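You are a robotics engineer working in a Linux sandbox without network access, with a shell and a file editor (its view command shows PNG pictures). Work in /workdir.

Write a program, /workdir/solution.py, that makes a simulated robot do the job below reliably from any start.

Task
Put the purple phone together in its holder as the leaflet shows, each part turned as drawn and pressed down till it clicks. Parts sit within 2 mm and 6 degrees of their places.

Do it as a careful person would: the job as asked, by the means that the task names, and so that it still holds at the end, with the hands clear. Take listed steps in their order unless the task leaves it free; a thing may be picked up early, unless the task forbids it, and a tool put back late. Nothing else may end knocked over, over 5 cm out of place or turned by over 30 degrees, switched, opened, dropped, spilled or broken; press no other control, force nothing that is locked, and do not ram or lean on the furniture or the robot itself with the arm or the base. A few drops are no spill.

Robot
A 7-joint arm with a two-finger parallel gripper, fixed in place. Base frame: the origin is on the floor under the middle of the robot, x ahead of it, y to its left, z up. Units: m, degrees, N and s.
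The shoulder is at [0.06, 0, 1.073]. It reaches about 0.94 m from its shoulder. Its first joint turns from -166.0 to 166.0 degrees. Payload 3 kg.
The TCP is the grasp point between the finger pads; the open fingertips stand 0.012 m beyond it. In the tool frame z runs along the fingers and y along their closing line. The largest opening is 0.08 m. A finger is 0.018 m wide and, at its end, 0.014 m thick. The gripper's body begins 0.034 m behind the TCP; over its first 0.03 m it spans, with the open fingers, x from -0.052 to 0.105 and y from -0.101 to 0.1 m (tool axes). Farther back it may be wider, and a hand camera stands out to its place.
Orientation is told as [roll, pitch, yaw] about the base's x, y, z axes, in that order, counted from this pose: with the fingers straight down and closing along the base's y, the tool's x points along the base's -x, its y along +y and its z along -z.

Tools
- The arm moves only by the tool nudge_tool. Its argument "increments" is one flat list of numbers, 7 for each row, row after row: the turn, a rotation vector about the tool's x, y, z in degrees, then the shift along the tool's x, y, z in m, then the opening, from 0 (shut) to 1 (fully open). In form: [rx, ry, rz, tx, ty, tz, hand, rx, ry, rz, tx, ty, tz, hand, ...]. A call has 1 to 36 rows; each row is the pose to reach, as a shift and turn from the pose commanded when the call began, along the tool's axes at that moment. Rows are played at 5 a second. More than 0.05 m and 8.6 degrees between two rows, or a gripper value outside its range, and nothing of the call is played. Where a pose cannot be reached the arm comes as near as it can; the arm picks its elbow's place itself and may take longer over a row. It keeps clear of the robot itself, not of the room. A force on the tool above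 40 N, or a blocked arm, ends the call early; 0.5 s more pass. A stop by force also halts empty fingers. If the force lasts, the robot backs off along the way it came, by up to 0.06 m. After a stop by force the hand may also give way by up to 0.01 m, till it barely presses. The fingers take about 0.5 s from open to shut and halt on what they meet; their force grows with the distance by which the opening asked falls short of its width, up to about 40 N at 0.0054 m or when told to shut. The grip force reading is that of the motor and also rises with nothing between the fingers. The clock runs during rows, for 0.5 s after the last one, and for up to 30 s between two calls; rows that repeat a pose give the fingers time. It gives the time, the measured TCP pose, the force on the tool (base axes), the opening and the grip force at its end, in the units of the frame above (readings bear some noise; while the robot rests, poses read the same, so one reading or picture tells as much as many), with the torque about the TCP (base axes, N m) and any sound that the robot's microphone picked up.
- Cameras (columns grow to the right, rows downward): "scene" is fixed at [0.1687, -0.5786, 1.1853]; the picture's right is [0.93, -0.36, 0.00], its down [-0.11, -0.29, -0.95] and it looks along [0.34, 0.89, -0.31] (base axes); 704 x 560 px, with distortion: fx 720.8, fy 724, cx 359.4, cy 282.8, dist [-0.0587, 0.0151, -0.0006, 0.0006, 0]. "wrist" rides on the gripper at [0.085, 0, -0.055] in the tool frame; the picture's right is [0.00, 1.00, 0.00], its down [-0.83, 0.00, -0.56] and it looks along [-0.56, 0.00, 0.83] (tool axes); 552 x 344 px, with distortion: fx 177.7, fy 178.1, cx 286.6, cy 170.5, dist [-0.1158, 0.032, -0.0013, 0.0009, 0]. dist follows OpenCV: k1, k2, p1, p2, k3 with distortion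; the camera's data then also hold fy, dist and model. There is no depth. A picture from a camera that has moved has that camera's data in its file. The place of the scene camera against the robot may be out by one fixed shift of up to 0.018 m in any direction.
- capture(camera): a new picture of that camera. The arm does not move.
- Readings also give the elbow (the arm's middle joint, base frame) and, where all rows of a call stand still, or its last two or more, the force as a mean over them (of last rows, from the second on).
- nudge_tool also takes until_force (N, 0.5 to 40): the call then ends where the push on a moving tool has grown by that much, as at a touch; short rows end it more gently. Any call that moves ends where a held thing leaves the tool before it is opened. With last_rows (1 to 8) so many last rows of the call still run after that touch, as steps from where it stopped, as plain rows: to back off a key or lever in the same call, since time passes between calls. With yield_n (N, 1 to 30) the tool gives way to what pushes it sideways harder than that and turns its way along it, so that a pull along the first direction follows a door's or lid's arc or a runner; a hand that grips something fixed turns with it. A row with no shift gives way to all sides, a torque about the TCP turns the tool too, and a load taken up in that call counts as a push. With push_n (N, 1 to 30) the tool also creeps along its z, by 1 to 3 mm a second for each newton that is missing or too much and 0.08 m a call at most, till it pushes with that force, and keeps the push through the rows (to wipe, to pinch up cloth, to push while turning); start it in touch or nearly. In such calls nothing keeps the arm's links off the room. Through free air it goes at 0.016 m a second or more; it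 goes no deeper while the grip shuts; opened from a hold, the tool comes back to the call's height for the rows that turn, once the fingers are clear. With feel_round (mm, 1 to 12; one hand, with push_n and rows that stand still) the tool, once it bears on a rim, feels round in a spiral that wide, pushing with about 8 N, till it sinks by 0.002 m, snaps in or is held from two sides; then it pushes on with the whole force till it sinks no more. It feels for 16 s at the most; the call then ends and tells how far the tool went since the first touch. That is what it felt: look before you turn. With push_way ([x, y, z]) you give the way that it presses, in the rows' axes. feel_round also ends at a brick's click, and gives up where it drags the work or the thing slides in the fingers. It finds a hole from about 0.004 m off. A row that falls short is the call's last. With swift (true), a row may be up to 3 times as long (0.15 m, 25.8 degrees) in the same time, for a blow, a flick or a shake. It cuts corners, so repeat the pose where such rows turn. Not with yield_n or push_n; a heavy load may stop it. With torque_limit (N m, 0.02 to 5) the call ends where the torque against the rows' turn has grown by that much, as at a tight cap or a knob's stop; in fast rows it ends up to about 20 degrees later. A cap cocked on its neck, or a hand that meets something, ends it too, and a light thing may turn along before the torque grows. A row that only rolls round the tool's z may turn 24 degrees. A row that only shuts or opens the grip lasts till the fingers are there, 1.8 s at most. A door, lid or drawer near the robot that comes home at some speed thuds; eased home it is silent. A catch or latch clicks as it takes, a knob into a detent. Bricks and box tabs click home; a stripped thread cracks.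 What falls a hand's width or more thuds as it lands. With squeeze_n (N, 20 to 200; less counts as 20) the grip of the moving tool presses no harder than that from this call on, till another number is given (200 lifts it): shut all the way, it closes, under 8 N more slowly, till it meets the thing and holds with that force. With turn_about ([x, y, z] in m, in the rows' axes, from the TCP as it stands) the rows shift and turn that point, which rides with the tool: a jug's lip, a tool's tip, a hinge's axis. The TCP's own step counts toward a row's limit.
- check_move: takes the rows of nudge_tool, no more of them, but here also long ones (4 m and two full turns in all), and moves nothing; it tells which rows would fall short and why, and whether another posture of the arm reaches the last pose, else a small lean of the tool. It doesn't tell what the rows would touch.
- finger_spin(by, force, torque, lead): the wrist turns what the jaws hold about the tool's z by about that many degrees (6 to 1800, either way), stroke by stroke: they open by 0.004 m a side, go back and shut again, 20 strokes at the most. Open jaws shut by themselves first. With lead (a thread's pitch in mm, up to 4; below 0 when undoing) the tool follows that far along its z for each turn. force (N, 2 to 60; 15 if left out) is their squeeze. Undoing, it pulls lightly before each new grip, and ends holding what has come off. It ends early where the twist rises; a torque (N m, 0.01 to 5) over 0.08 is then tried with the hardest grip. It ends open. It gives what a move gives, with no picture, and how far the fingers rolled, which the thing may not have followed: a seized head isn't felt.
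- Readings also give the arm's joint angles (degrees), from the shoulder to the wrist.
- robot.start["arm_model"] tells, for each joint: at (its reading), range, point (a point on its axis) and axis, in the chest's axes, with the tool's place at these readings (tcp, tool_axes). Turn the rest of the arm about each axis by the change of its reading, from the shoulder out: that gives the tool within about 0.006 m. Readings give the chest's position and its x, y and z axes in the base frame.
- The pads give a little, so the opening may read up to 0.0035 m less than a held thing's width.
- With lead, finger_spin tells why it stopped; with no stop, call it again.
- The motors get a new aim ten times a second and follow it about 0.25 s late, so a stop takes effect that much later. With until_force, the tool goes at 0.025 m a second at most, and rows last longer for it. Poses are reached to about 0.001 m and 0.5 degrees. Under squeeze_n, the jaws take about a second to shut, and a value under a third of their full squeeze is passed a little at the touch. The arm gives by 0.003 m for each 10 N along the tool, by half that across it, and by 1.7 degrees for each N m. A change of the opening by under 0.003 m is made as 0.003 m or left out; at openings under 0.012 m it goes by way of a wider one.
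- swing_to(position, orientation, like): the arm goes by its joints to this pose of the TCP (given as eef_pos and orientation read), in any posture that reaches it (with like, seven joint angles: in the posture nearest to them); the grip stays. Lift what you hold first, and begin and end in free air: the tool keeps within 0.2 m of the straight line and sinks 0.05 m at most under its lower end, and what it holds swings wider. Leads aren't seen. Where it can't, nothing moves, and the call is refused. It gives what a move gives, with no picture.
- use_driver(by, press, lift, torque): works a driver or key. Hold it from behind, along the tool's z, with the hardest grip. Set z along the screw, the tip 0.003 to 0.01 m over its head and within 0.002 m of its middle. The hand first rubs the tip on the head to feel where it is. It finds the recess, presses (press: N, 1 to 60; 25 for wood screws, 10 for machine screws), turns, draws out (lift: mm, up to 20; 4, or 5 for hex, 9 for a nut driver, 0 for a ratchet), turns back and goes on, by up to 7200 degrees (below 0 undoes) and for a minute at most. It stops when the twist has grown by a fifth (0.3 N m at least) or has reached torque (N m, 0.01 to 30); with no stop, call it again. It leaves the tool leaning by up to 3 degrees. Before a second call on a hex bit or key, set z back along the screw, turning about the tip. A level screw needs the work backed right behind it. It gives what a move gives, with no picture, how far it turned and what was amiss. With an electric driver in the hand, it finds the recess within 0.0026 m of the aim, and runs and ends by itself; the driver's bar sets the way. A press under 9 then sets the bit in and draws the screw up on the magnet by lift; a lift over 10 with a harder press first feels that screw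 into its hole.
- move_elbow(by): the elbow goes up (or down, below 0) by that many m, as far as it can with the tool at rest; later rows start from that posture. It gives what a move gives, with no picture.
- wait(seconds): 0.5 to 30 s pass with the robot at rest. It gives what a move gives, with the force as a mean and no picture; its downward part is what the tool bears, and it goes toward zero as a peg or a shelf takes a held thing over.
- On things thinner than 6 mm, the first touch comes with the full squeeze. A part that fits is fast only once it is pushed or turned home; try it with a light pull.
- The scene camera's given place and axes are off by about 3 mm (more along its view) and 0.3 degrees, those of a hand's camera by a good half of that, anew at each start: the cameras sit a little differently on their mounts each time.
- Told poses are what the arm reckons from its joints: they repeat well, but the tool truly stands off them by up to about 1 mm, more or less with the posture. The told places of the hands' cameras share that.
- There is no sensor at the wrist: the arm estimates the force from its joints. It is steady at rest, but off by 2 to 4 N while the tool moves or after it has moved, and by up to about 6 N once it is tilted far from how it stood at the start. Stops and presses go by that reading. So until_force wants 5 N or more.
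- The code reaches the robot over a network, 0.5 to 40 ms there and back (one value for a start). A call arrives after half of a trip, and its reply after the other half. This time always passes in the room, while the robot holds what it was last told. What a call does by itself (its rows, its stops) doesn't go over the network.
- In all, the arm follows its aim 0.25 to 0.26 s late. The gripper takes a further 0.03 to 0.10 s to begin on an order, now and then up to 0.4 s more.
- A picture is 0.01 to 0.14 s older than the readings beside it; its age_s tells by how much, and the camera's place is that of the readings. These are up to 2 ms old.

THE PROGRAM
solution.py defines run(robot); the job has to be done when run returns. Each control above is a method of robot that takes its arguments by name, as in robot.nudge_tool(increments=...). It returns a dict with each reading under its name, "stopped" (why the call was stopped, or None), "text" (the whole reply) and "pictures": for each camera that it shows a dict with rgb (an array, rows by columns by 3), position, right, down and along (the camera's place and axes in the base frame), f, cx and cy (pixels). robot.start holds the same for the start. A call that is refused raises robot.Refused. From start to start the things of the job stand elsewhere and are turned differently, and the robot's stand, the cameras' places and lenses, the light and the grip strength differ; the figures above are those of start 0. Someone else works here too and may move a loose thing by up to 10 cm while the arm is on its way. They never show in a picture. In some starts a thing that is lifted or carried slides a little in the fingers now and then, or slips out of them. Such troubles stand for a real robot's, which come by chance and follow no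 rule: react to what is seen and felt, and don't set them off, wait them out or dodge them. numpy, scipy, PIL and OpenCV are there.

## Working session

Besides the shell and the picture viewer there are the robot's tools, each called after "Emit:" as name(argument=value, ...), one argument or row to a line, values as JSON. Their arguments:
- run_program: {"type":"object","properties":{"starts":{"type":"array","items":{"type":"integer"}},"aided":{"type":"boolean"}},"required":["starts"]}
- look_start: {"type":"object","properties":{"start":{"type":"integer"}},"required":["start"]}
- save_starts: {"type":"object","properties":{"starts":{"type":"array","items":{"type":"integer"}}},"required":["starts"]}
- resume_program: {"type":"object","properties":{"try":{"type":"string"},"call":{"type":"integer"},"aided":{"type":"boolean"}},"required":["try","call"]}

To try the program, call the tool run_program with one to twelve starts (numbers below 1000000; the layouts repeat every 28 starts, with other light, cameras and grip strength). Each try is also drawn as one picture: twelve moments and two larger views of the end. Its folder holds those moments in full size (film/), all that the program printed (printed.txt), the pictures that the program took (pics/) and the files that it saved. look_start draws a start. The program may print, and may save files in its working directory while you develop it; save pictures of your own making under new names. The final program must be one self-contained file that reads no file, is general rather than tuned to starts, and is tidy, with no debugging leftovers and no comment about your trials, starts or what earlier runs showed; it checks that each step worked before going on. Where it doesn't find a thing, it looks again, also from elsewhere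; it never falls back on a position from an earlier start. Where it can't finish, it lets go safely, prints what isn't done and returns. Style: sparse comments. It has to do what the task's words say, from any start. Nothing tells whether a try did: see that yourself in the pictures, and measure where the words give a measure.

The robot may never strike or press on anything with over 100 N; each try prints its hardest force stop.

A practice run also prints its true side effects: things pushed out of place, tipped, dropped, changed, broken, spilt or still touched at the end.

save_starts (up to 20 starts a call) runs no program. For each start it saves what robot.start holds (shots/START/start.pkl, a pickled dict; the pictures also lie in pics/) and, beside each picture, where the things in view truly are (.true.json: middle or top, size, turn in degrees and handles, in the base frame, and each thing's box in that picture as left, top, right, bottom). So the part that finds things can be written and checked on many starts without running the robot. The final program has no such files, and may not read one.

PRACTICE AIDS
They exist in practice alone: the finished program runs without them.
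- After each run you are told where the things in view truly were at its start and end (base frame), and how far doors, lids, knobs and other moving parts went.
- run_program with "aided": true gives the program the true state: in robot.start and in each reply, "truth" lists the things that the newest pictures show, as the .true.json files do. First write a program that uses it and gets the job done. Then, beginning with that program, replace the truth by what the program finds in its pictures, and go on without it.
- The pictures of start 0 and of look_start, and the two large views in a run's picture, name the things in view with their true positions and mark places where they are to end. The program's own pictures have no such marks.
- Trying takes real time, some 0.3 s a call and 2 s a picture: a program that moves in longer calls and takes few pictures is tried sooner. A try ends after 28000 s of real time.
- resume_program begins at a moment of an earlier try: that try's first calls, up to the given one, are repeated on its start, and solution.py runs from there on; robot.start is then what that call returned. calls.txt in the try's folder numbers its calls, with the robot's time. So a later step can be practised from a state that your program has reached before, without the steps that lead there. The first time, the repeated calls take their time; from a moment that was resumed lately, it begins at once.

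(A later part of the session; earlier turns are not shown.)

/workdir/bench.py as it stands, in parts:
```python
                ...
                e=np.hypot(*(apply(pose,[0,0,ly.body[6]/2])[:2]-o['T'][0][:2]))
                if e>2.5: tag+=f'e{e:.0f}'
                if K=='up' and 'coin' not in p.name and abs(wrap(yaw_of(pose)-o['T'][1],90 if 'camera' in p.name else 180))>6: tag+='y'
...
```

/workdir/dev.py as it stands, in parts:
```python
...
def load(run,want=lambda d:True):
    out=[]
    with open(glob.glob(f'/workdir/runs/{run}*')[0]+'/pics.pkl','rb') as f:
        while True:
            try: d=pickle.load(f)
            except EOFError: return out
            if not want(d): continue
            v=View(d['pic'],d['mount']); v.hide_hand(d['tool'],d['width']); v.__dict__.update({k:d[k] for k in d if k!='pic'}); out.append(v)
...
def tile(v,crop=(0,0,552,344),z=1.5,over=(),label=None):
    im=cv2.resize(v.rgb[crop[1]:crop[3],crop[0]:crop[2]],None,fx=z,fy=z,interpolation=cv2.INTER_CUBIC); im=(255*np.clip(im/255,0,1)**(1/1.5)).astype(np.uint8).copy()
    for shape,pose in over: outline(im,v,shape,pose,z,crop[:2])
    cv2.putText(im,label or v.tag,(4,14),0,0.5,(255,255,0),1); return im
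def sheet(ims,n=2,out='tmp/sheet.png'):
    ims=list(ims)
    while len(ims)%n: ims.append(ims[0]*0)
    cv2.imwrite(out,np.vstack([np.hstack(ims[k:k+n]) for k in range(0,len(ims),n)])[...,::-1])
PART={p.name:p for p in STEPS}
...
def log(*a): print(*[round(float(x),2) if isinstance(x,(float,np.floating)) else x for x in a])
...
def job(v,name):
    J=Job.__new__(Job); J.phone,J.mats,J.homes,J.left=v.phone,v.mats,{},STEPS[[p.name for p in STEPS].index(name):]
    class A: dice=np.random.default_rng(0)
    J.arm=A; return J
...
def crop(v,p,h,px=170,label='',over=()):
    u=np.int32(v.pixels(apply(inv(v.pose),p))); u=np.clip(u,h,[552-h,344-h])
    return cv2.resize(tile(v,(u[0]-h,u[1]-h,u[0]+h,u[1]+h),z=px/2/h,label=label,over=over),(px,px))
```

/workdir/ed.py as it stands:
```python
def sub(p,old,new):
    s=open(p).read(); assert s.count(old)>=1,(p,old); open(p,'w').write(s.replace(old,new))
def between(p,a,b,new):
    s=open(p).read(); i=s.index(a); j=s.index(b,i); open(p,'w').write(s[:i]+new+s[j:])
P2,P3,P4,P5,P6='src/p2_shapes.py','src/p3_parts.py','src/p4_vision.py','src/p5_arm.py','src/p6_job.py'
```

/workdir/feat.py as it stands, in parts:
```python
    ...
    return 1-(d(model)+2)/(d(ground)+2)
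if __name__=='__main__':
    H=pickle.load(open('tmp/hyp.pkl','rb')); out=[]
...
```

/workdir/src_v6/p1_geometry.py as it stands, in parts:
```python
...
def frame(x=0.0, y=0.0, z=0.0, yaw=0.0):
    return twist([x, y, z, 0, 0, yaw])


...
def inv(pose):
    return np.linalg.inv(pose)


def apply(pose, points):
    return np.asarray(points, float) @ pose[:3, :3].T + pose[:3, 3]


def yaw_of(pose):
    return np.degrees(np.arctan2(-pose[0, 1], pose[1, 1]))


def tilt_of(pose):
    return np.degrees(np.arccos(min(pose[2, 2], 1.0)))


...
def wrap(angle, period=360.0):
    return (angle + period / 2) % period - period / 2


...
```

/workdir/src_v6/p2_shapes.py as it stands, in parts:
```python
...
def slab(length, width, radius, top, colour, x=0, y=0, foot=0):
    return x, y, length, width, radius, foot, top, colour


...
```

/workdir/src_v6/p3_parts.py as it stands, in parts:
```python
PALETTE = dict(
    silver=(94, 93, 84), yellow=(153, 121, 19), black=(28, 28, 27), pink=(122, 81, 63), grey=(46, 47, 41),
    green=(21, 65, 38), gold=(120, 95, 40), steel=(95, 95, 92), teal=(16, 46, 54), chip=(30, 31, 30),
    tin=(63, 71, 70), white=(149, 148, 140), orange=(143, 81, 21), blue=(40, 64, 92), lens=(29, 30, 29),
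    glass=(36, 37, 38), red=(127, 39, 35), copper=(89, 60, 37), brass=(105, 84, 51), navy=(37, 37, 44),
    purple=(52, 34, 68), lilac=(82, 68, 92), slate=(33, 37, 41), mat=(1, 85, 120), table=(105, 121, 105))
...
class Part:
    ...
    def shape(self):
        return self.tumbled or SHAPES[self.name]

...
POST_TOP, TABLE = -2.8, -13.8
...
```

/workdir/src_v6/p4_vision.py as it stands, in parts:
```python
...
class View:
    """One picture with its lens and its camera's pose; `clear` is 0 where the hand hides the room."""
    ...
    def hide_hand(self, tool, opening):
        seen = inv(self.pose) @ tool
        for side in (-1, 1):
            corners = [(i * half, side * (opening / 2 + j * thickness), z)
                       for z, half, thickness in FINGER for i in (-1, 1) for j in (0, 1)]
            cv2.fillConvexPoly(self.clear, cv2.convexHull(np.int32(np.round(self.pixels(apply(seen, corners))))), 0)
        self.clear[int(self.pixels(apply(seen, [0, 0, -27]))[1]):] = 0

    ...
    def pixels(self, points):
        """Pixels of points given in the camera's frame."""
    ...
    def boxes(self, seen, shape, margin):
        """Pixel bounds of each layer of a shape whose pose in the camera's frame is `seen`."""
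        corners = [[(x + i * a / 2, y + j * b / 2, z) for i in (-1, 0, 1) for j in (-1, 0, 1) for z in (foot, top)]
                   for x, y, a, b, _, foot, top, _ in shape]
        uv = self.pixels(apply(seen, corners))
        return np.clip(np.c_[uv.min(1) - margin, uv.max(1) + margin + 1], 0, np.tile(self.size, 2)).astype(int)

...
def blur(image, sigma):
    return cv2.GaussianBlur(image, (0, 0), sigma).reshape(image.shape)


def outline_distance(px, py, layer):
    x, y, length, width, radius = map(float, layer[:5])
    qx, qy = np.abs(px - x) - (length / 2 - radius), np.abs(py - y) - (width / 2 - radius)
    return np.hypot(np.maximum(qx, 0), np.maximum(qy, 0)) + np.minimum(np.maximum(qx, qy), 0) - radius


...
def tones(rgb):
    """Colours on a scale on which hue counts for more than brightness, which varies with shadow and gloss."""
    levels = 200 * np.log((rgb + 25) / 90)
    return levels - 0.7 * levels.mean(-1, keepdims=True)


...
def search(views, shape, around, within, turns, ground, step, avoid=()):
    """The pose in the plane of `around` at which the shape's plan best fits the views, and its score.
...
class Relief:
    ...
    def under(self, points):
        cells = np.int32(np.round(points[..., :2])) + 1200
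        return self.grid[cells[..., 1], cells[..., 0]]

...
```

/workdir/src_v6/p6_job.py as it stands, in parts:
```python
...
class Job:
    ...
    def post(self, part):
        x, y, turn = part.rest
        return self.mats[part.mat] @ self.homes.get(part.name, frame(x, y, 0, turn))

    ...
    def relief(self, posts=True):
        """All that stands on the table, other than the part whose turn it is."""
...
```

```bash
cd /workdir && cat > pf.py <<'E'
from dev import *
from scipy.ndimage import gaussian_filter
K=dict(sc=12.,sb=45.,e1=0.01,e2=0.01,any=0.1,clip=2.,wc=0.6,c0=9.,c1=8.,n0=5000,n1=800,it=10,bury=1.0,fl=0.05,pitch=7.)

def cells(middle, length, pitch):
    count = int(np.ceil(length / pitch))
    return middle + length * ((np.arange(count) + 0.5) / count - 0.5), length / count

class Skin:
    """Small patches that cover a shape: their middles, their normals scaled by their areas, and their colours."""
    def __init__(self, shape, pitch):
        patches = []
        for layer in (layer for layer in shape if layer[6] > layer[5]):
            x, y, length, width, radius, foot, top, colour = layer
            (xs, dx), (ys, dy), (zs, dz) = cells(x, length, pitch), cells(y, width, pitch), cells((foot + top) / 2, top - foot, pitch)
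            for spot in product(xs, ys):
                if outline_distance(*spot, layer) < 0:
                    marks = [m[7] for m in shape if m[5] == m[6] and abs(m[6] - top) < 2 and outline_distance(*spot, m) < 0]
                    patches += [((*spot, top), (0, 0, dx * dy), ([colour] + marks)[-1]), ((*spot, foot), (0, 0, -dx * dy), colour)]
            rim = [((u, side * width / 2), dx) for u in xs - x for side in (-1, 1)] + [((side * length / 2, v), dy) for v in ys - y for side in (-1, 1)]
            core = np.array([length, width]) / 2 - max(radius, 0.1)
            for (spot, ds), z in product(rim, zs):
                inner = np.clip(spot, -core, core)
                out = (spot - inner) / np.linalg.norm(spot - inner)
                patches.append(((*(inner + radius * out + (x, y)), z), (*out * ds * dz, 0), colour))
        points, normals, colours = map(np.array, zip(*patches))
        outer = points + 0.05 * normals / np.linalg.norm(normals, axis=1, keepdims=True)
        shown = ~np.any([(outline_distance(*outer.T[:2], layer) < 0) & (outer[:, 2] > layer[5]) & (outer[:, 2] < layer[6]) for layer in shape], axis=0)
        self.middle = (points.min(0) + points.max(0)) / 2
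        self.points, self.normals = np.float32(points[shown] - self.middle), np.float32(normals[shown])
        self.names, self.colours = np.unique(colours[shown], return_inverse=True)

def shades(rgb):
    r, g, b = np.moveaxis(200 * np.log((np.asarray(rgb, np.float32) + 25) / 90), -1, 0)
    return np.stack([(r - b) / (1.41 * K['sc']), (r + b - 2 * g) / (2.45 * K['sc']), (r + g + b) / (3 * K['sb'])], -1)

def colour_evidence(view, names, spot, reach):
    photo = shades(blur(view.rgb, 0.7))
    u0, v0, u1, v1 = view.boxes(inv(view.pose) @ spot, [slab(2 * reach, 2 * reach, 0, 0, "")], 0)[0]
    bins = tuple(np.clip(np.int32(np.round(2 * photo)) + (60, 30, 12), 0, (119, 59, 29)).transpose(2, 0, 1))
    counts = np.zeros((120, 60, 30), np.float32)
    np.add.at(counts, tuple(b[v0:v1, u0:u1] for b in bins), view.clear[v0:v1, u0:u1])
    usual = gaussian_filter(counts, 2)[bins] * (8 * np.pi) ** 1.5 / max(counts.sum(), 1)
    near = np.array([np.exp(-0.5 * ((photo - shades(PALETTE[name])) ** 2).sum(2)) for name in names])
    odds = np.log((near + K['any'] * near.max(0) + K['e1']) / (usual + K['e2']))
    return np.clip(odds / K['clip'], -1, 1) * view.clear

def change_evidence(before, after, level, old_pose, shape):
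    rays = after.rays @ after.pose[:3, :3].T
    points = after.pose[:3, 3] + rays * (level - after.pose[2, 3]) / np.minimum(rays[..., 2:], -0.1)
    uv = np.float32(before.pixels(apply(inv(before.pose), points)))
    old, usable = (cv2.remap(image, uv, None, cv2.INTER_LINEAR) for image in (before.rgb, before.clear))
    usable = np.float32(usable * after.clear * (rays[..., 2] < -0.3) > 0.99)
    gain = np.median(((after.rgb + 1) / (old + 1))[usable > 0], axis=0)
    old, new = tones(blur(gain * old, 1)), tones(blur(after.rgb, 1))
    old = np.float32(old)
    low, high = (0.6 * old + 0.4 * f(old, np.ones((3, 3))) for f in (cv2.erode, cv2.dilate))
    strength = np.linalg.norm(new - np.clip(new, low, high), axis=2)
    for u0, v0, u1, v1 in after.boxes(inv(after.pose) @ old_pose, shape, 2):
        usable[v0:v1, u0:u1] = 0
    return np.clip((strength - K['c0']) / K['c1'], -1, 1) * usable

def rate(skin, witnesses, relief, turns, places):
    """Scores for many poses; each witness is a view, its evidence for each colour and its weight."""
    points = np.einsum("nij,mj->nmi", turns, skin.points, optimize=True) + places[:, None]
    total = []
    for view, evidence, weight in witnesses:
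        back = np.float32(inv(view.pose))
        seen = points @ back[:3, :3].T + back[:3, 3]
        u, v = np.moveaxis(np.int32(np.clip(view.pixels(seen) + 0.5, 0, view.size - 1)), -1, 0)
        eye = np.float32(view.pose[:3, 3] - places); eye /= np.linalg.norm(eye, axis=1, keepdims=True)
        facing = np.maximum(np.einsum("nij,ni->nj", turns, eye) @ skin.normals.T, 0)
        total.append(weight * (facing * evidence[skin.colours % len(evidence), v, u]).sum(1))
    area = np.linalg.norm(skin.normals, axis=1).sum() / 4
    gap = points[..., 2] - relief.under(points)
    return np.array(total) / area, K['bury'] * (gap < -2).mean(1) + K['fl'] * np.maximum(gap.min(1) - 1.5, 0)

CUBE = Rotation.create_group("O")
def settle_pose(skin, witnesses, relief, spot, reach, tumbles, rng):
    def score(turn, place):
        each, cost = rate(skin, witnesses, relief, np.float32(turn.as_matrix()), np.float32(place))
        return each.sum(0) - cost
    n = K['n0']; size = np.linalg.norm(skin.points, axis=1).max()
    lean = Rotation.from_rotvec(rng.normal(0, 20 if tumbles else 8, (n, 3)) * [1, 1, 0] * (rng.random((n, 1)) < 0.4), degrees=True)
    spin = Rotation.from_euler("z", (yaw_of(spot) + rng.uniform(-1, 1, n) * (180 if tumbles else 45))[:, None], degrees=True)
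    turn = lean * spin * CUBE[rng.integers(24, size=n)] if tumbles else lean * spin
    place = spot[:3, 3] + rng.normal(0, reach / 2, (n, 3)) * [1, 1, 0]
    points = np.einsum("nij,mj->nmi", turn.as_matrix(), skin.points, optimize=True) + place[:, None]
    place[:, 2] += np.quantile(relief.under(points) - points[..., 2], 0.95, axis=1)
    scores = score(turn, place)
    def climb(turn, place, scores, keep, tries, steps):
        best = np.argsort(-scores)[:keep]
        turn, place, scores = turn[best], place[best], scores[best]; rows = np.arange(len(best))
        for step in steps:
            m = len(best) * tries; parent = np.repeat(rows, tries)
            jump = rng.normal(0, step, (m, 6)) * (rng.random((m, 6)) < 0.6); jump[::tries] = 0
            turns, places = Rotation.from_rotvec(jump[:, 3:] * 1.8 / size) * turn[parent], place[parent] + jump[:, :3]
            new = score(turns, places)
            pick = new.reshape(-1, tries).argmax(1) + rows * tries
            turn, place, scores = turns[pick], places[pick], new[pick]
        return turn, place, scores
    wide = 1.2 + size / 12
    turn, place, scores = climb(turn, place, scores, 60, 12, wide * np.geomspace(1, 0.4, 7))
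    if tumbles:
        best = np.repeat(np.argsort(-scores)[:3], 24)
        turn, place = turn[best] * CUBE[np.tile(np.arange(24), 3)], place[best]
        turn, place, scores = climb(turn, place, score(turn, place), 36, 12, wide * np.geomspace(0.6, 0.25, 5))
    turn, place, scores = climb(turn, place, scores, 8, 40, np.geomspace(0.4 * wide, 0.12, 10))
    k = scores.argmax(); pose = frame(*place[k]); pose[:3, :3] = turn[k].as_matrix()
    each, cost = rate(skin, witnesses, relief, np.float32(pose[None, :3, :3]), np.float32(pose[None, :3, 3]))
    return pose, scores[k], each[:, 0], cost[0]

def mkview(d):
    v=View(d['pic'],d['mount']); v.hide_hand(d['tool'],d['width']); v.__dict__.update({k:d[k] for k in d if k!='pic'}); return v
def kind(o):
    if o['T'] is None: return '?'
    return 'neg' if np.hypot(*(o['T'][0][:2]-o['spot']))>10+PART[o['name']].size else 'up' if o['T'][2]<60 else 'side' if o['T'][2]<120 else 'down'
def solve(c,seed=0):
    o=pickle.load(open(c['fn'],'rb')); part=PART[o['name']]; vs=[mkview(d) for d in o['views']]; J=job(vs[0],part.name)
    rng=np.random.default_rng(seed); g=o['T'][0][:2]+rng.normal(0,3,2) if kind(o) not in('neg','?') else o['spot']
    spot=frame(*g,J.phone[2,3]-6,yaw_of(J.phone))
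    skin=Skin(part.shape,max(part.size/K['pitch'],1.2))
    W=[(v,colour_evidence(v,skin.names,spot,22+1.5*part.size),1/3) for v in vs]
    for b,a in zip(o['before'],o['after']):
        a=mkview(a); W.append((a,change_evidence(mkview(b),a,J.phone[2,3]-4,J.post(part),part.shape)[None],K['wc']/2))
    pose,sc,each,cost=settle_pose(skin,W,J.relief(),spot,8+0.6*part.size,part.size<30,rng)
    return dict(pose=pose,score=sc,each=each,cost=cost,W=W,skin=skin,J=J,part=part)
def show(r,label='',px=130):
    ims=[]; p=r['pose']; h=int(18+1.7*r['part'].size)
    for v,e,_ in r['W']:
        uv=v.pixels(apply(inv(v.pose)@p,r['skin'].points)); hh=min(h if len(e)>1 or v in [w[0] for w in r['W'][:3]] else h*2//3,170)
        u=np.clip(np.int32(uv.mean(0)),hh,[552-hh,344-hh]); im=crop(v,p[:3,3],hh,px,label=label or ' '); label=''
        cv2.polylines(im,[np.int32(cv2.convexHull(np.float32((uv-u+hh+.5)*px/2/hh-.5))*16)],True,(255,0,255),1,cv2.LINE_AA,4); ims.append(im)
    return ims
IDX=pickle.load(open('/workdir/tmp/idx.pkl','rb'))
for k,c in enumerate(IDX): c['k']=k
def work(k):
    cv2.setNumThreads(1); r=solve(IDX[k]); return k,{x:r[x] for x in('pose','score','each','cost')}
def report(R):
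    out={}
    for k,r in R:
        c=IDX[k]; kd=kind(c); p=PART[c['name']]; tag=''; t=tilt_of(r['pose'])
        if kd not in('neg','?'):
            e=np.linalg.norm(r['pose'][:3,3]-c['T'][0])
            if e>2.2: tag+=f'e{e:.0f}'
            if abs(t-c['T'][2])>12: tag+=f't{t:.0f}/{c["T"][2]}'
            elif t<30 and 'coin' not in p.name and abs(wrap(yaw_of(r['pose'])-c['T'][1],90 if 'camera' in p.name else 180 if 'shield' in p.name or p.name[:3] in('ear','spe','lin') else 360))>8: tag+='y'
        out.setdefault(p.name,{}).setdefault(kd if kd in('neg','?') else 'pos',[]).append((r['score'],k,tag))
    for n in PART:
        if n in out:
            o=out[n]; P=sorted(o.get('pos',[])); N=sorted(o.get('neg',[]),reverse=True)
            print(n[:7],len(P),'low',*['%.0f'%(100*s) for s,k,t in P[:4]],'| neg',*['%.0f(%d)'%(100*s,k) for s,k,t in N[:3]],'|',*['%d:%s'%(k,t) for s,k,t in P if t],*(['?']+['%.0f'%(100*s) for s,k,t in sorted(o['?'],reverse=True)[::3]] if '?' in o else []))
if __name__=='__main__':
    from multiprocessing import Pool
    K.update(eval('dict(%s)'%sys.argv[1])); sel=eval('lambda c,kd,p:'+sys.argv[2]); t=time.time()
    with Pool(2) as P: R=P.map(work,[c['k'] for c in IDX if sel(c,kind(c),PART[c['name']])],4)
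    pickle.dump(R,open('tmp/R.pkl','wb')); report(R); print(len(R),'in',int(time.time()-t))
E
export OMP_NUM_THREADS=1 OPENBLAS_NUM_THREADS=1; python3 pf.py "" "c['name']=='link board' and (kd!='neg' or c['k']%3==0)"
```

```text
link bo 23 low -12 11 12 28 | neg 204(591) 114(552) 113(585) | 245:t108/90 59:e14t134/0 146:t12/0 491:t14/0 264:t19/0 397:t14/0 90:t13/0 198:t163/180 246:t12/0 193:t165/180
40 in 28
```

```bash
cd /workdir && cat > pv.py <<'E'
from pf import *
K.update(eval('dict(%s)'%sys.argv[1])); ims=[]
for k in map(int,sys.argv[2:]):
    r=solve(IDX[k]); c=IDX[k]
    print(k,c['fn'][10:],c['name'],kind(c),c['local'].round(),'%.2f'%r['score'],r['each'],'%.2f'%r['cost'],'t%.0f'%tilt_of(r['pose']),c['T'] and ((r['pose'][:3,3]-c['T'][0]).round(1),c['T'][2]))
    ims+=show(r,str(k),px=110)
sheet(ims,10 if len(ims)>25 else 5)
E
python3 pv.py "" 591 552 585 59 245 264 198 146
```

```text
591 055_86_20.pkl link board neg [ 170. -153.] 2.04 [0.31 0.35 0.5  0.43 0.45] 0.00 t150 (array([ 6.8, -9. , 10.5]), 0)
552 055_68_12.pkl link board neg [ 17. -43.] 1.14 [ 0.49  0.5   0.5  -0.35  0.  ] 0.00 t139 (array([164.8, 159.5,  16.1]), 90)
585 055_86_14.pkl link board neg [-18. -39.] 1.13 [ 0.5   0.5   0.5  -0.37  0.  ] 0.00 t143 (array([-43.7, 231.3,   8.8]), 90)
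59 040_1_39.pkl link board up [-17.  20.] 0.96 [0.17 0.18 0.26 0.35 0.  ] 0.00 t134 (array([-10.6,  -3.1,   8.3]), 0)
245 045_1_13.pkl link board side [ 189. -114.] 0.65 [ 0.07 -0.01 -0.    0.41  0.18] 0.00 t108 (array([1.1, 1.5, 0.2]), 90)
264 045_6_16.pkl link board up [ 138. -114.] 1.45 [0.2  0.18 0.21 0.44 0.44] 0.01 t19 (array([ 0.2, -0.9,  0.9]), 0)
198 040_9_36.pkl link board down [164. -48.] 1.68 [0.32 0.25 0.26 0.43 0.42] 0.00 t163 (array([ 0.7, -0.4, -0.1]), 180)
146 040_6_46.pkl link board up [  60. -106.] 1.32 [0.1  0.18 0.19 0.45 0.41] 0.00 t12 (array([ 0.8, -0.2,  0.7]), 0)
```

View /workdir/tmp/sheet.png

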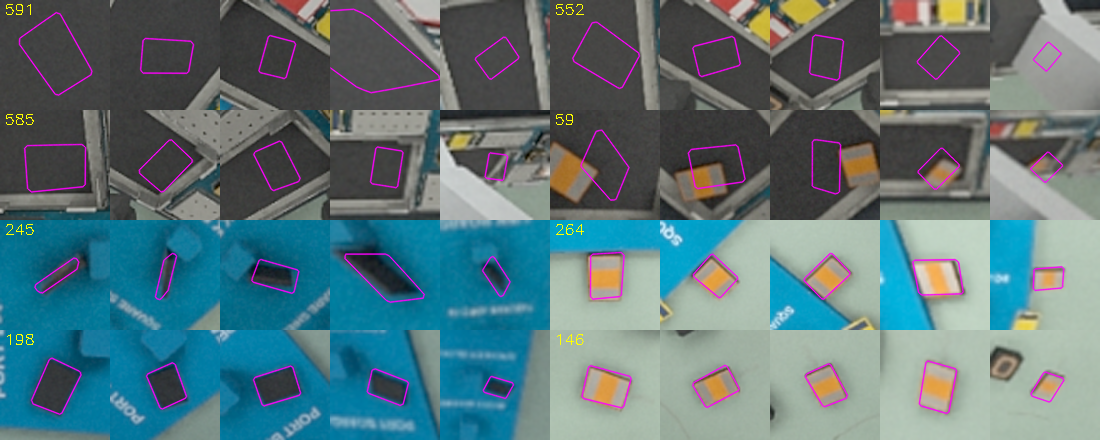

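```bash
cd /workdir && cat > t16.py <<'E'
from pf import *
import collections
C=collections.defaultdict(list); TB=[]
for d in sorted(glob.glob('runs/055*')+glob.glob('runs/048*')):
    seen=collections.Counter()
    def want(r):
        if 'find_on_post' in r['tag'] or r['tag']=='chassis survey': seen[r['tag']]+=1; return seen[r['tag']]==1
    V=load(d[5:],want); s=V[0]; px=s.rgb[s.clear>0]
    l=np.log(px+25); m=(np.abs(l[:,1]-l[:,0]-.11)<.12)&(np.abs(l[:,1]-l[:,2]-.11)<.15)&(px[:,1]>70); tb=np.median(px[m],0); mat=np.median(px[px[:,2]>1.5*px[:,0]+25],0); TB.append(np.r_[tb,mat])
    for v in V[1:]:
        part=PART[v.tag[:-13]]; J=job(v,part.name); post=J.post(part)
        pose,sc=search([v],part.shape,post,8,np.arange(-6,7,3),'mat',max(.5,part.size/60))
        if sc<.6: continue
        sk=Skin(part.shape,max(part.size/12,1)); up=sk.normals[:,2]>0
        uv=np.int32(v.pixels(apply(inv(v.pose)@pose,sk.points+sk.middle))+.5).clip(0,[551,343])
        for i,n in enumerate(sk.names):
            m=up&(sk.colours==i)&(v.clear[uv[:,1],uv[:,0]]>0)
            if m.sum()>=.12*up.sum(): c=np.median(v.rgb[uv[m,1],uv[m,0]],0); C[(str(n),part.name[:6])].append(np.r_[c,c*PALETTE['table']/tb])
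TB=np.array(TB); print('table',TB.mean(0),TB.std(0),'\n',TB[:8])
K.update(sc=1,sb=1)
for k in sorted(C):
    A=np.array(C[k]); a,b=shades(A[:,:3]),shades(A[:,3:]); print('%-7s %-7s'%k,np.int32(np.median(A[:,3:],0)),PALETTE[k[0]],'off',np.int32(np.median(b,0)-shades(PALETTE[k[0]])),'sd raw',np.int32(a.std(0)),'norm',np.int32(b.std(0)))
E
python3 t16.py
```

```text
table [116.71 133.79 116.96   2.54  89.79 124.25] [16.23 18.91 17.36  1.19 13.23 17.99] 
 [[100. 112.  95.   4.  81. 109.]
 [120. 132. 120.   4.  98. 138.]
 [ 92. 101.  84.   1.  72.  98.]
 [109. 129. 112.   2.  81. 113.]
 [134. 154. 140.   3. 100. 143.]
 [117. 134. 113.   2.  89. 119.]
 [114. 135. 119.   1.  87. 122.]
 [122. 136. 118.   6. 102. 140.]]
black   camera  [24 25 24] (28, 28, 27) off [ -6   0 -10] sd raw [ 4  2 23] norm [ 2  2 15]
black   chargi  [25 25 24] (28, 28, 27) off [-1  0 -8] sd raw [ 4  1 20] norm [1 1 8]
black   chassi  [27 27 26] (28, 28, 27) off [ 0  0 -1] sd raw [ 4  1 18] norm [ 1  1 11]
black   ear sp  [25 33 36] (28, 28, 27) off [-29  -4  15] sd raw [ 9  2 21] norm [ 8  3 11]
black   speake  [28 30 30] (28, 28, 27) off [-8 -2  6] sd raw [ 6  2 20] norm [ 4  2 12]
blue    selfie  [30 51 73] (40, 64, 92) off [ -2  -2 -34] sd raw [ 6  2 23] norm [ 5  2 15]
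brass   zoom c  [68 63 38] (105, 84, 51) off [-24  -6 -47] sd raw [10  4 24] norm [ 9  5 18]
chip    logic   [26 32 30] (30, 31, 30) off [-9 -7  0] sd raw [ 5  3 18] norm [4 2 7]
chip    speake  [37 38 37] (30, 31, 30) off [ 1  1 24] sd raw [ 3  1 20] norm [ 1  1 12]
copper  chargi  [98 60 34] (89, 60, 37) off [16  2  3] sd raw [ 5  1 24] norm [3 1 9]
copper  speake  [91 70 47] (89, 60, 37) off [-19  -3  20] sd raw [ 3  1 21] norm [ 2  1 13]
glass   selfie  [32 34 37] (36, 37, 38) off [-5  0 -6] sd raw [ 5  1 18] norm [ 3  1 10]
glass   wide c  [31 33 35] (36, 37, 38) off [ -3   0 -11] sd raw [ 3  2 20] norm [ 2  2 14]
glass   zoom c  [33 34 35] (36, 37, 38) off [ 0  1 -8] sd raw [ 4  1 22] norm [2 1 9]
green   port b  [20 63 36] (21, 65, 38) off [ 2  1 -2] sd raw [ 4  3 22] norm [2 3 9]
navy    micro   [39 50 65] (37, 37, 44) off [-32  -7  33] sd raw [15  3 23] norm [13  2 15]
orange  headph  [144  85  39] (143, 81, 21) off [-46  23  25] sd raw [22  6 23] norm [19  5 17]
orange  link b  [154  91  25] (143, 81, 21) off [-2 -2 15] sd raw [10  5 21] norm [ 9  4 10]
purple  back s  [49 33 62] (52, 34, 68) off [ 4 -5 -7] sd raw [ 4  1 21] norm [ 1  2 11]
red     coin m  [131  44  37] (127, 39, 35) off [-1 -6 10] sd raw [ 7  2 23] norm [ 7  3 10]
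red     memory  [136  40  36] (127, 39, 35) off [5 3 7] sd raw [ 4  1 20] norm [ 4  2 11]
silver  camera  [85 86 81] (94, 93, 84) off [ -5   2 -10] sd raw [ 3  1 25] norm [ 1  1 16]
silver  chassi  [86 85 76] (94, 93, 84) off [  0   0 -13] sd raw [ 4  1 17] norm [ 1  1 12]
steel   coin m  [71 76 82] (95, 95, 92) off [-18   1 -32] sd raw [ 6  3 23] norm [ 5  2 10]
steel   ear sp  [92 92 84] (95, 95, 92) off [ 6 -2 -7] sd raw [ 4  1 20] norm [ 0  1 10]
steel   link b  [99 91 79] (95, 95, 92) off [20 -1 -6] sd raw [ 4  2 21] norm [ 1  1 10]
steel   long s  [97 98 91] (95, 95, 92) off [ 5 -2  2] sd raw [ 4  1 20] norm [ 1  1 12]
steel   port b  [89 89 80] (95, 95, 92) off [  7  -3 -12] sd raw [ 4  1 25] norm [ 1  1 12]
steel   square  [96 95 88] (95, 95, 92) off [ 5 -2 -1] sd raw [ 4  1 19] norm [ 1  1 12]
steel   wide c  [66 73 72] (95, 95, 92) off [-15  -4 -42] sd raw [ 9  2 23] norm [ 8  2 18]
teal    logic   [26 47 53] (16, 46, 54) off [32 13 15] sd raw [ 9  4 20] norm [ 8  3 10]
tin     antenn  [82 82 73] (63, 71, 70) off [24  1 23] sd raw [ 5  2 22] norm [4 1 9]
tin     logic   [49 61 62] (63, 71, 70) off [-12  -4 -23] sd raw [ 6  3 20] norm [ 4  2 14]
white   headph  [157 156 147] (149, 148, 140) off [0 0 9] sd raw [ 4  1 22] norm [ 1  1 13]
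white   memory  [154 151 143] (149, 148, 140) off [0 1 4] sd raw [ 5  1 20] norm [ 1  1 12]
white   pouch   [137 136 128] (149, 148, 140) off [  0   0 -13] sd raw [ 4  1 22] norm [ 1  0 11]
yellow  micro   [166 147  31] (153, 121, 19) off [-24   3  33] sd raw [ 7  3 22] norm [ 5  2 13]
yellow  pouch   [130 107  20] (153, 121, 19) off [-24  11 -10] sd raw [11  6 20] norm [11  6  9]
```

```bash
cd /workdir && python3 - <<'E'
from ed import *
between('pf.py','def shades','def rate','''def shades(rgb):
    """Colours as two hues and a brightness, on a scale of about equal uncertainty."""
    r, g, b = np.moveaxis(200 * np.log((np.asarray(rgb, np.float32) + 25) / 90), -1, 0)
    return np.stack([K['rb'] * (r - b) / 1.41, (r + b - 2 * g) / 2.45, K['wb'] * (r + g + b) / 3], -1)

def beyond(photo, low, high, darker, lighter):
    low, high = low - np.float32([0, 0, darker * K['wb']]), high + np.float32([0, 0, lighter * K['wb']])
    return ((photo - np.clip(photo, low, high)) ** 2).sum(2)

def ground_points(view, relief, table):
    rays = np.float32(view.rays @ view.pose[:3, :3].T); eye = np.float32(view.pose[:3, 3])
    slant = rays / np.maximum(-rays[..., 2:], 0.25); slant[..., 2] = -1
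    drop = np.full(rays.shape[:2], eye[2] - table, np.float32)
    for z in np.arange(table + 1, table + 26, 1.5, dtype=np.float32):
        drop[relief.under(np.clip(eye + slant * (eye[2] - z), -1199, 1199)) > z - 0.75] = eye[2] - z
    return eye + slant * drop[..., None], rays[..., 2] < -0.25

def evidence(view, names, befores, relief, table, gain):
    photo = shades(blur(view.rgb, 0.7) / gain)
    points, valid = ground_points(view, relief, table)
    old = [beyond(photo, *[shades(PALETTE[name])] * 2, 70, 30) for name in ("mat", "table")]
    for before in befores:
        same = np.linalg.norm(before.pose[:3, 3] - view.pose[:3, 3]) < 3
        uv = np.float32(before.pixels(np.float32(apply(inv(before.pose), points))))
        image = shades(blur(before.rgb, 0.7) / gain); k = np.ones((3, 3) if same else (K['nb'],) * 2)
        low, high = (cv2.remap(image + (f(image, k) - image) * (K['mix'] if same else 1), uv, None, cv2.INTER_LINEAR) for f in (cv2.erode, cv2.dilate))
        unseen = cv2.remap(before.clear, uv, None, cv2.INTER_LINEAR) < 0.99
        old.append(beyond(photo, low, high, *((15, 10) if same else (K['dk'], K['lt']))) + 1e6 * unseen)
    old = np.min(old, axis=0)
    new = np.array([beyond(photo, *[shades(PALETTE[name])] * 2, K['pd'], K['pl']) for name in names])
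    new = np.minimum(new, new.min(0) + K['any'] * old + 50) + K['bias']
    return np.float32((old - new) / (old + new + K['eps']) * view.clear * valid)

def exposure(view):
    px=view.rgb[view.clear>0]; l=np.log(px+25); m=(np.abs(l[:,1]-l[:,0]-.11)<.12)&(np.abs(l[:,1]-l[:,2]-.11)<.15)&(px[:,1]>70)
    return np.float32(np.median(px[m],0)/PALETTE['table'])

''')
between('pf.py','    W=[(v,colour','    pose,sc,each,cost=settle','''    B=[mkview(b) for b in o['before']]; relief=J.relief(); gain=exposure(B[0])
    for b in B:
        for u0,v0,u1,v1 in b.boxes(inv(b.pose)@J.post(part),part.shape,3): b.clear[v0:v1,u0:u1]=0
    W=[(v,evidence(v,skin.names,B,relief,J.phone[2,3]+TABLE,gain),w) for v,w in [(v,1/3) for v in vs]+[(mkview(a),K['wc']/2) for a in o['after']]]
''')
sub('pf.py',"K=dict(sc=12.,sb=45.,e1=0.01,e2=0.01,any=0.1,clip=2.,wc=0.6,c0=9.,c1=8.,","K=dict(rb=.7,wb=.5,nb=5,mix=.4,dk=35,lt=25,pd=45,pl=25,any=.6,bias=40,eps=60,wc=0.6,")
E
python3 pf.py "" "c['name']=='link board' and (kd!='neg' or c['k']%3==0)"; python3 pv.py "" 591 552 585 59 245 264 198 146
```

```text
link bo 23 low -29 -6 -5 27 | neg 223(591) 88(588) 43(549) | 198:t166/180 199:t163/180 193:t166/180
40 in 67
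591 055_86_20.pkl link board neg [ 170. -153.] 2.23 [0.48 0.48 0.48 0.35 0.43] 0.00 t154 (array([  3. , -17.1,   4.3]), 0)
552 055_68_12.pkl link board neg [ 17. -43.] -0.42 [-0.24 -0.04 -0.08 -0.05  0.  ] 0.00 t119 (array([132.9, 162.2,  15. ]), 90)
585 055_86_14.pkl link board neg [-18. -39.] -0.23 [-0.09 -0.05 -0.05 -0.03  0.  ] 0.00 t128 (array([-44.6, 218.8,   7.5]), 90)
59 040_1_39.pkl link board up [-17.  20.] 0.45 [0.15 0.13 0.13 0.05 0.  ] 0.01 t3 (array([-1.1,  1. ,  0. ]), 0)
245 045_1_13.pkl link board side [ 189. -114.] 0.50 [0.07 0.05 0.19 0.18 0.01] 0.00 t89 (array([-0.2,  0.3,  0.5]), 90)
264 045_6_16.pkl link board up [ 138. -114.] 0.64 [0.23 0.17 0.15 0.08 0.02] 0.00 t11 (array([ 0.2, -0.2,  0.6]), 0)
198 040_9_36.pkl link board down [164. -48.] 1.18 [0.37 0.3  0.33 0.15 0.04] 0.00 t166 (array([ 0.9,  0. , -0.5]), 180)
146 040_6_46.pkl link board up [  60. -106.] 0.60 [ 0.17  0.16  0.15  0.13 -0.01] 0.00 t6 (array([ 1.1,  0.2, -0.3]), 0)
```

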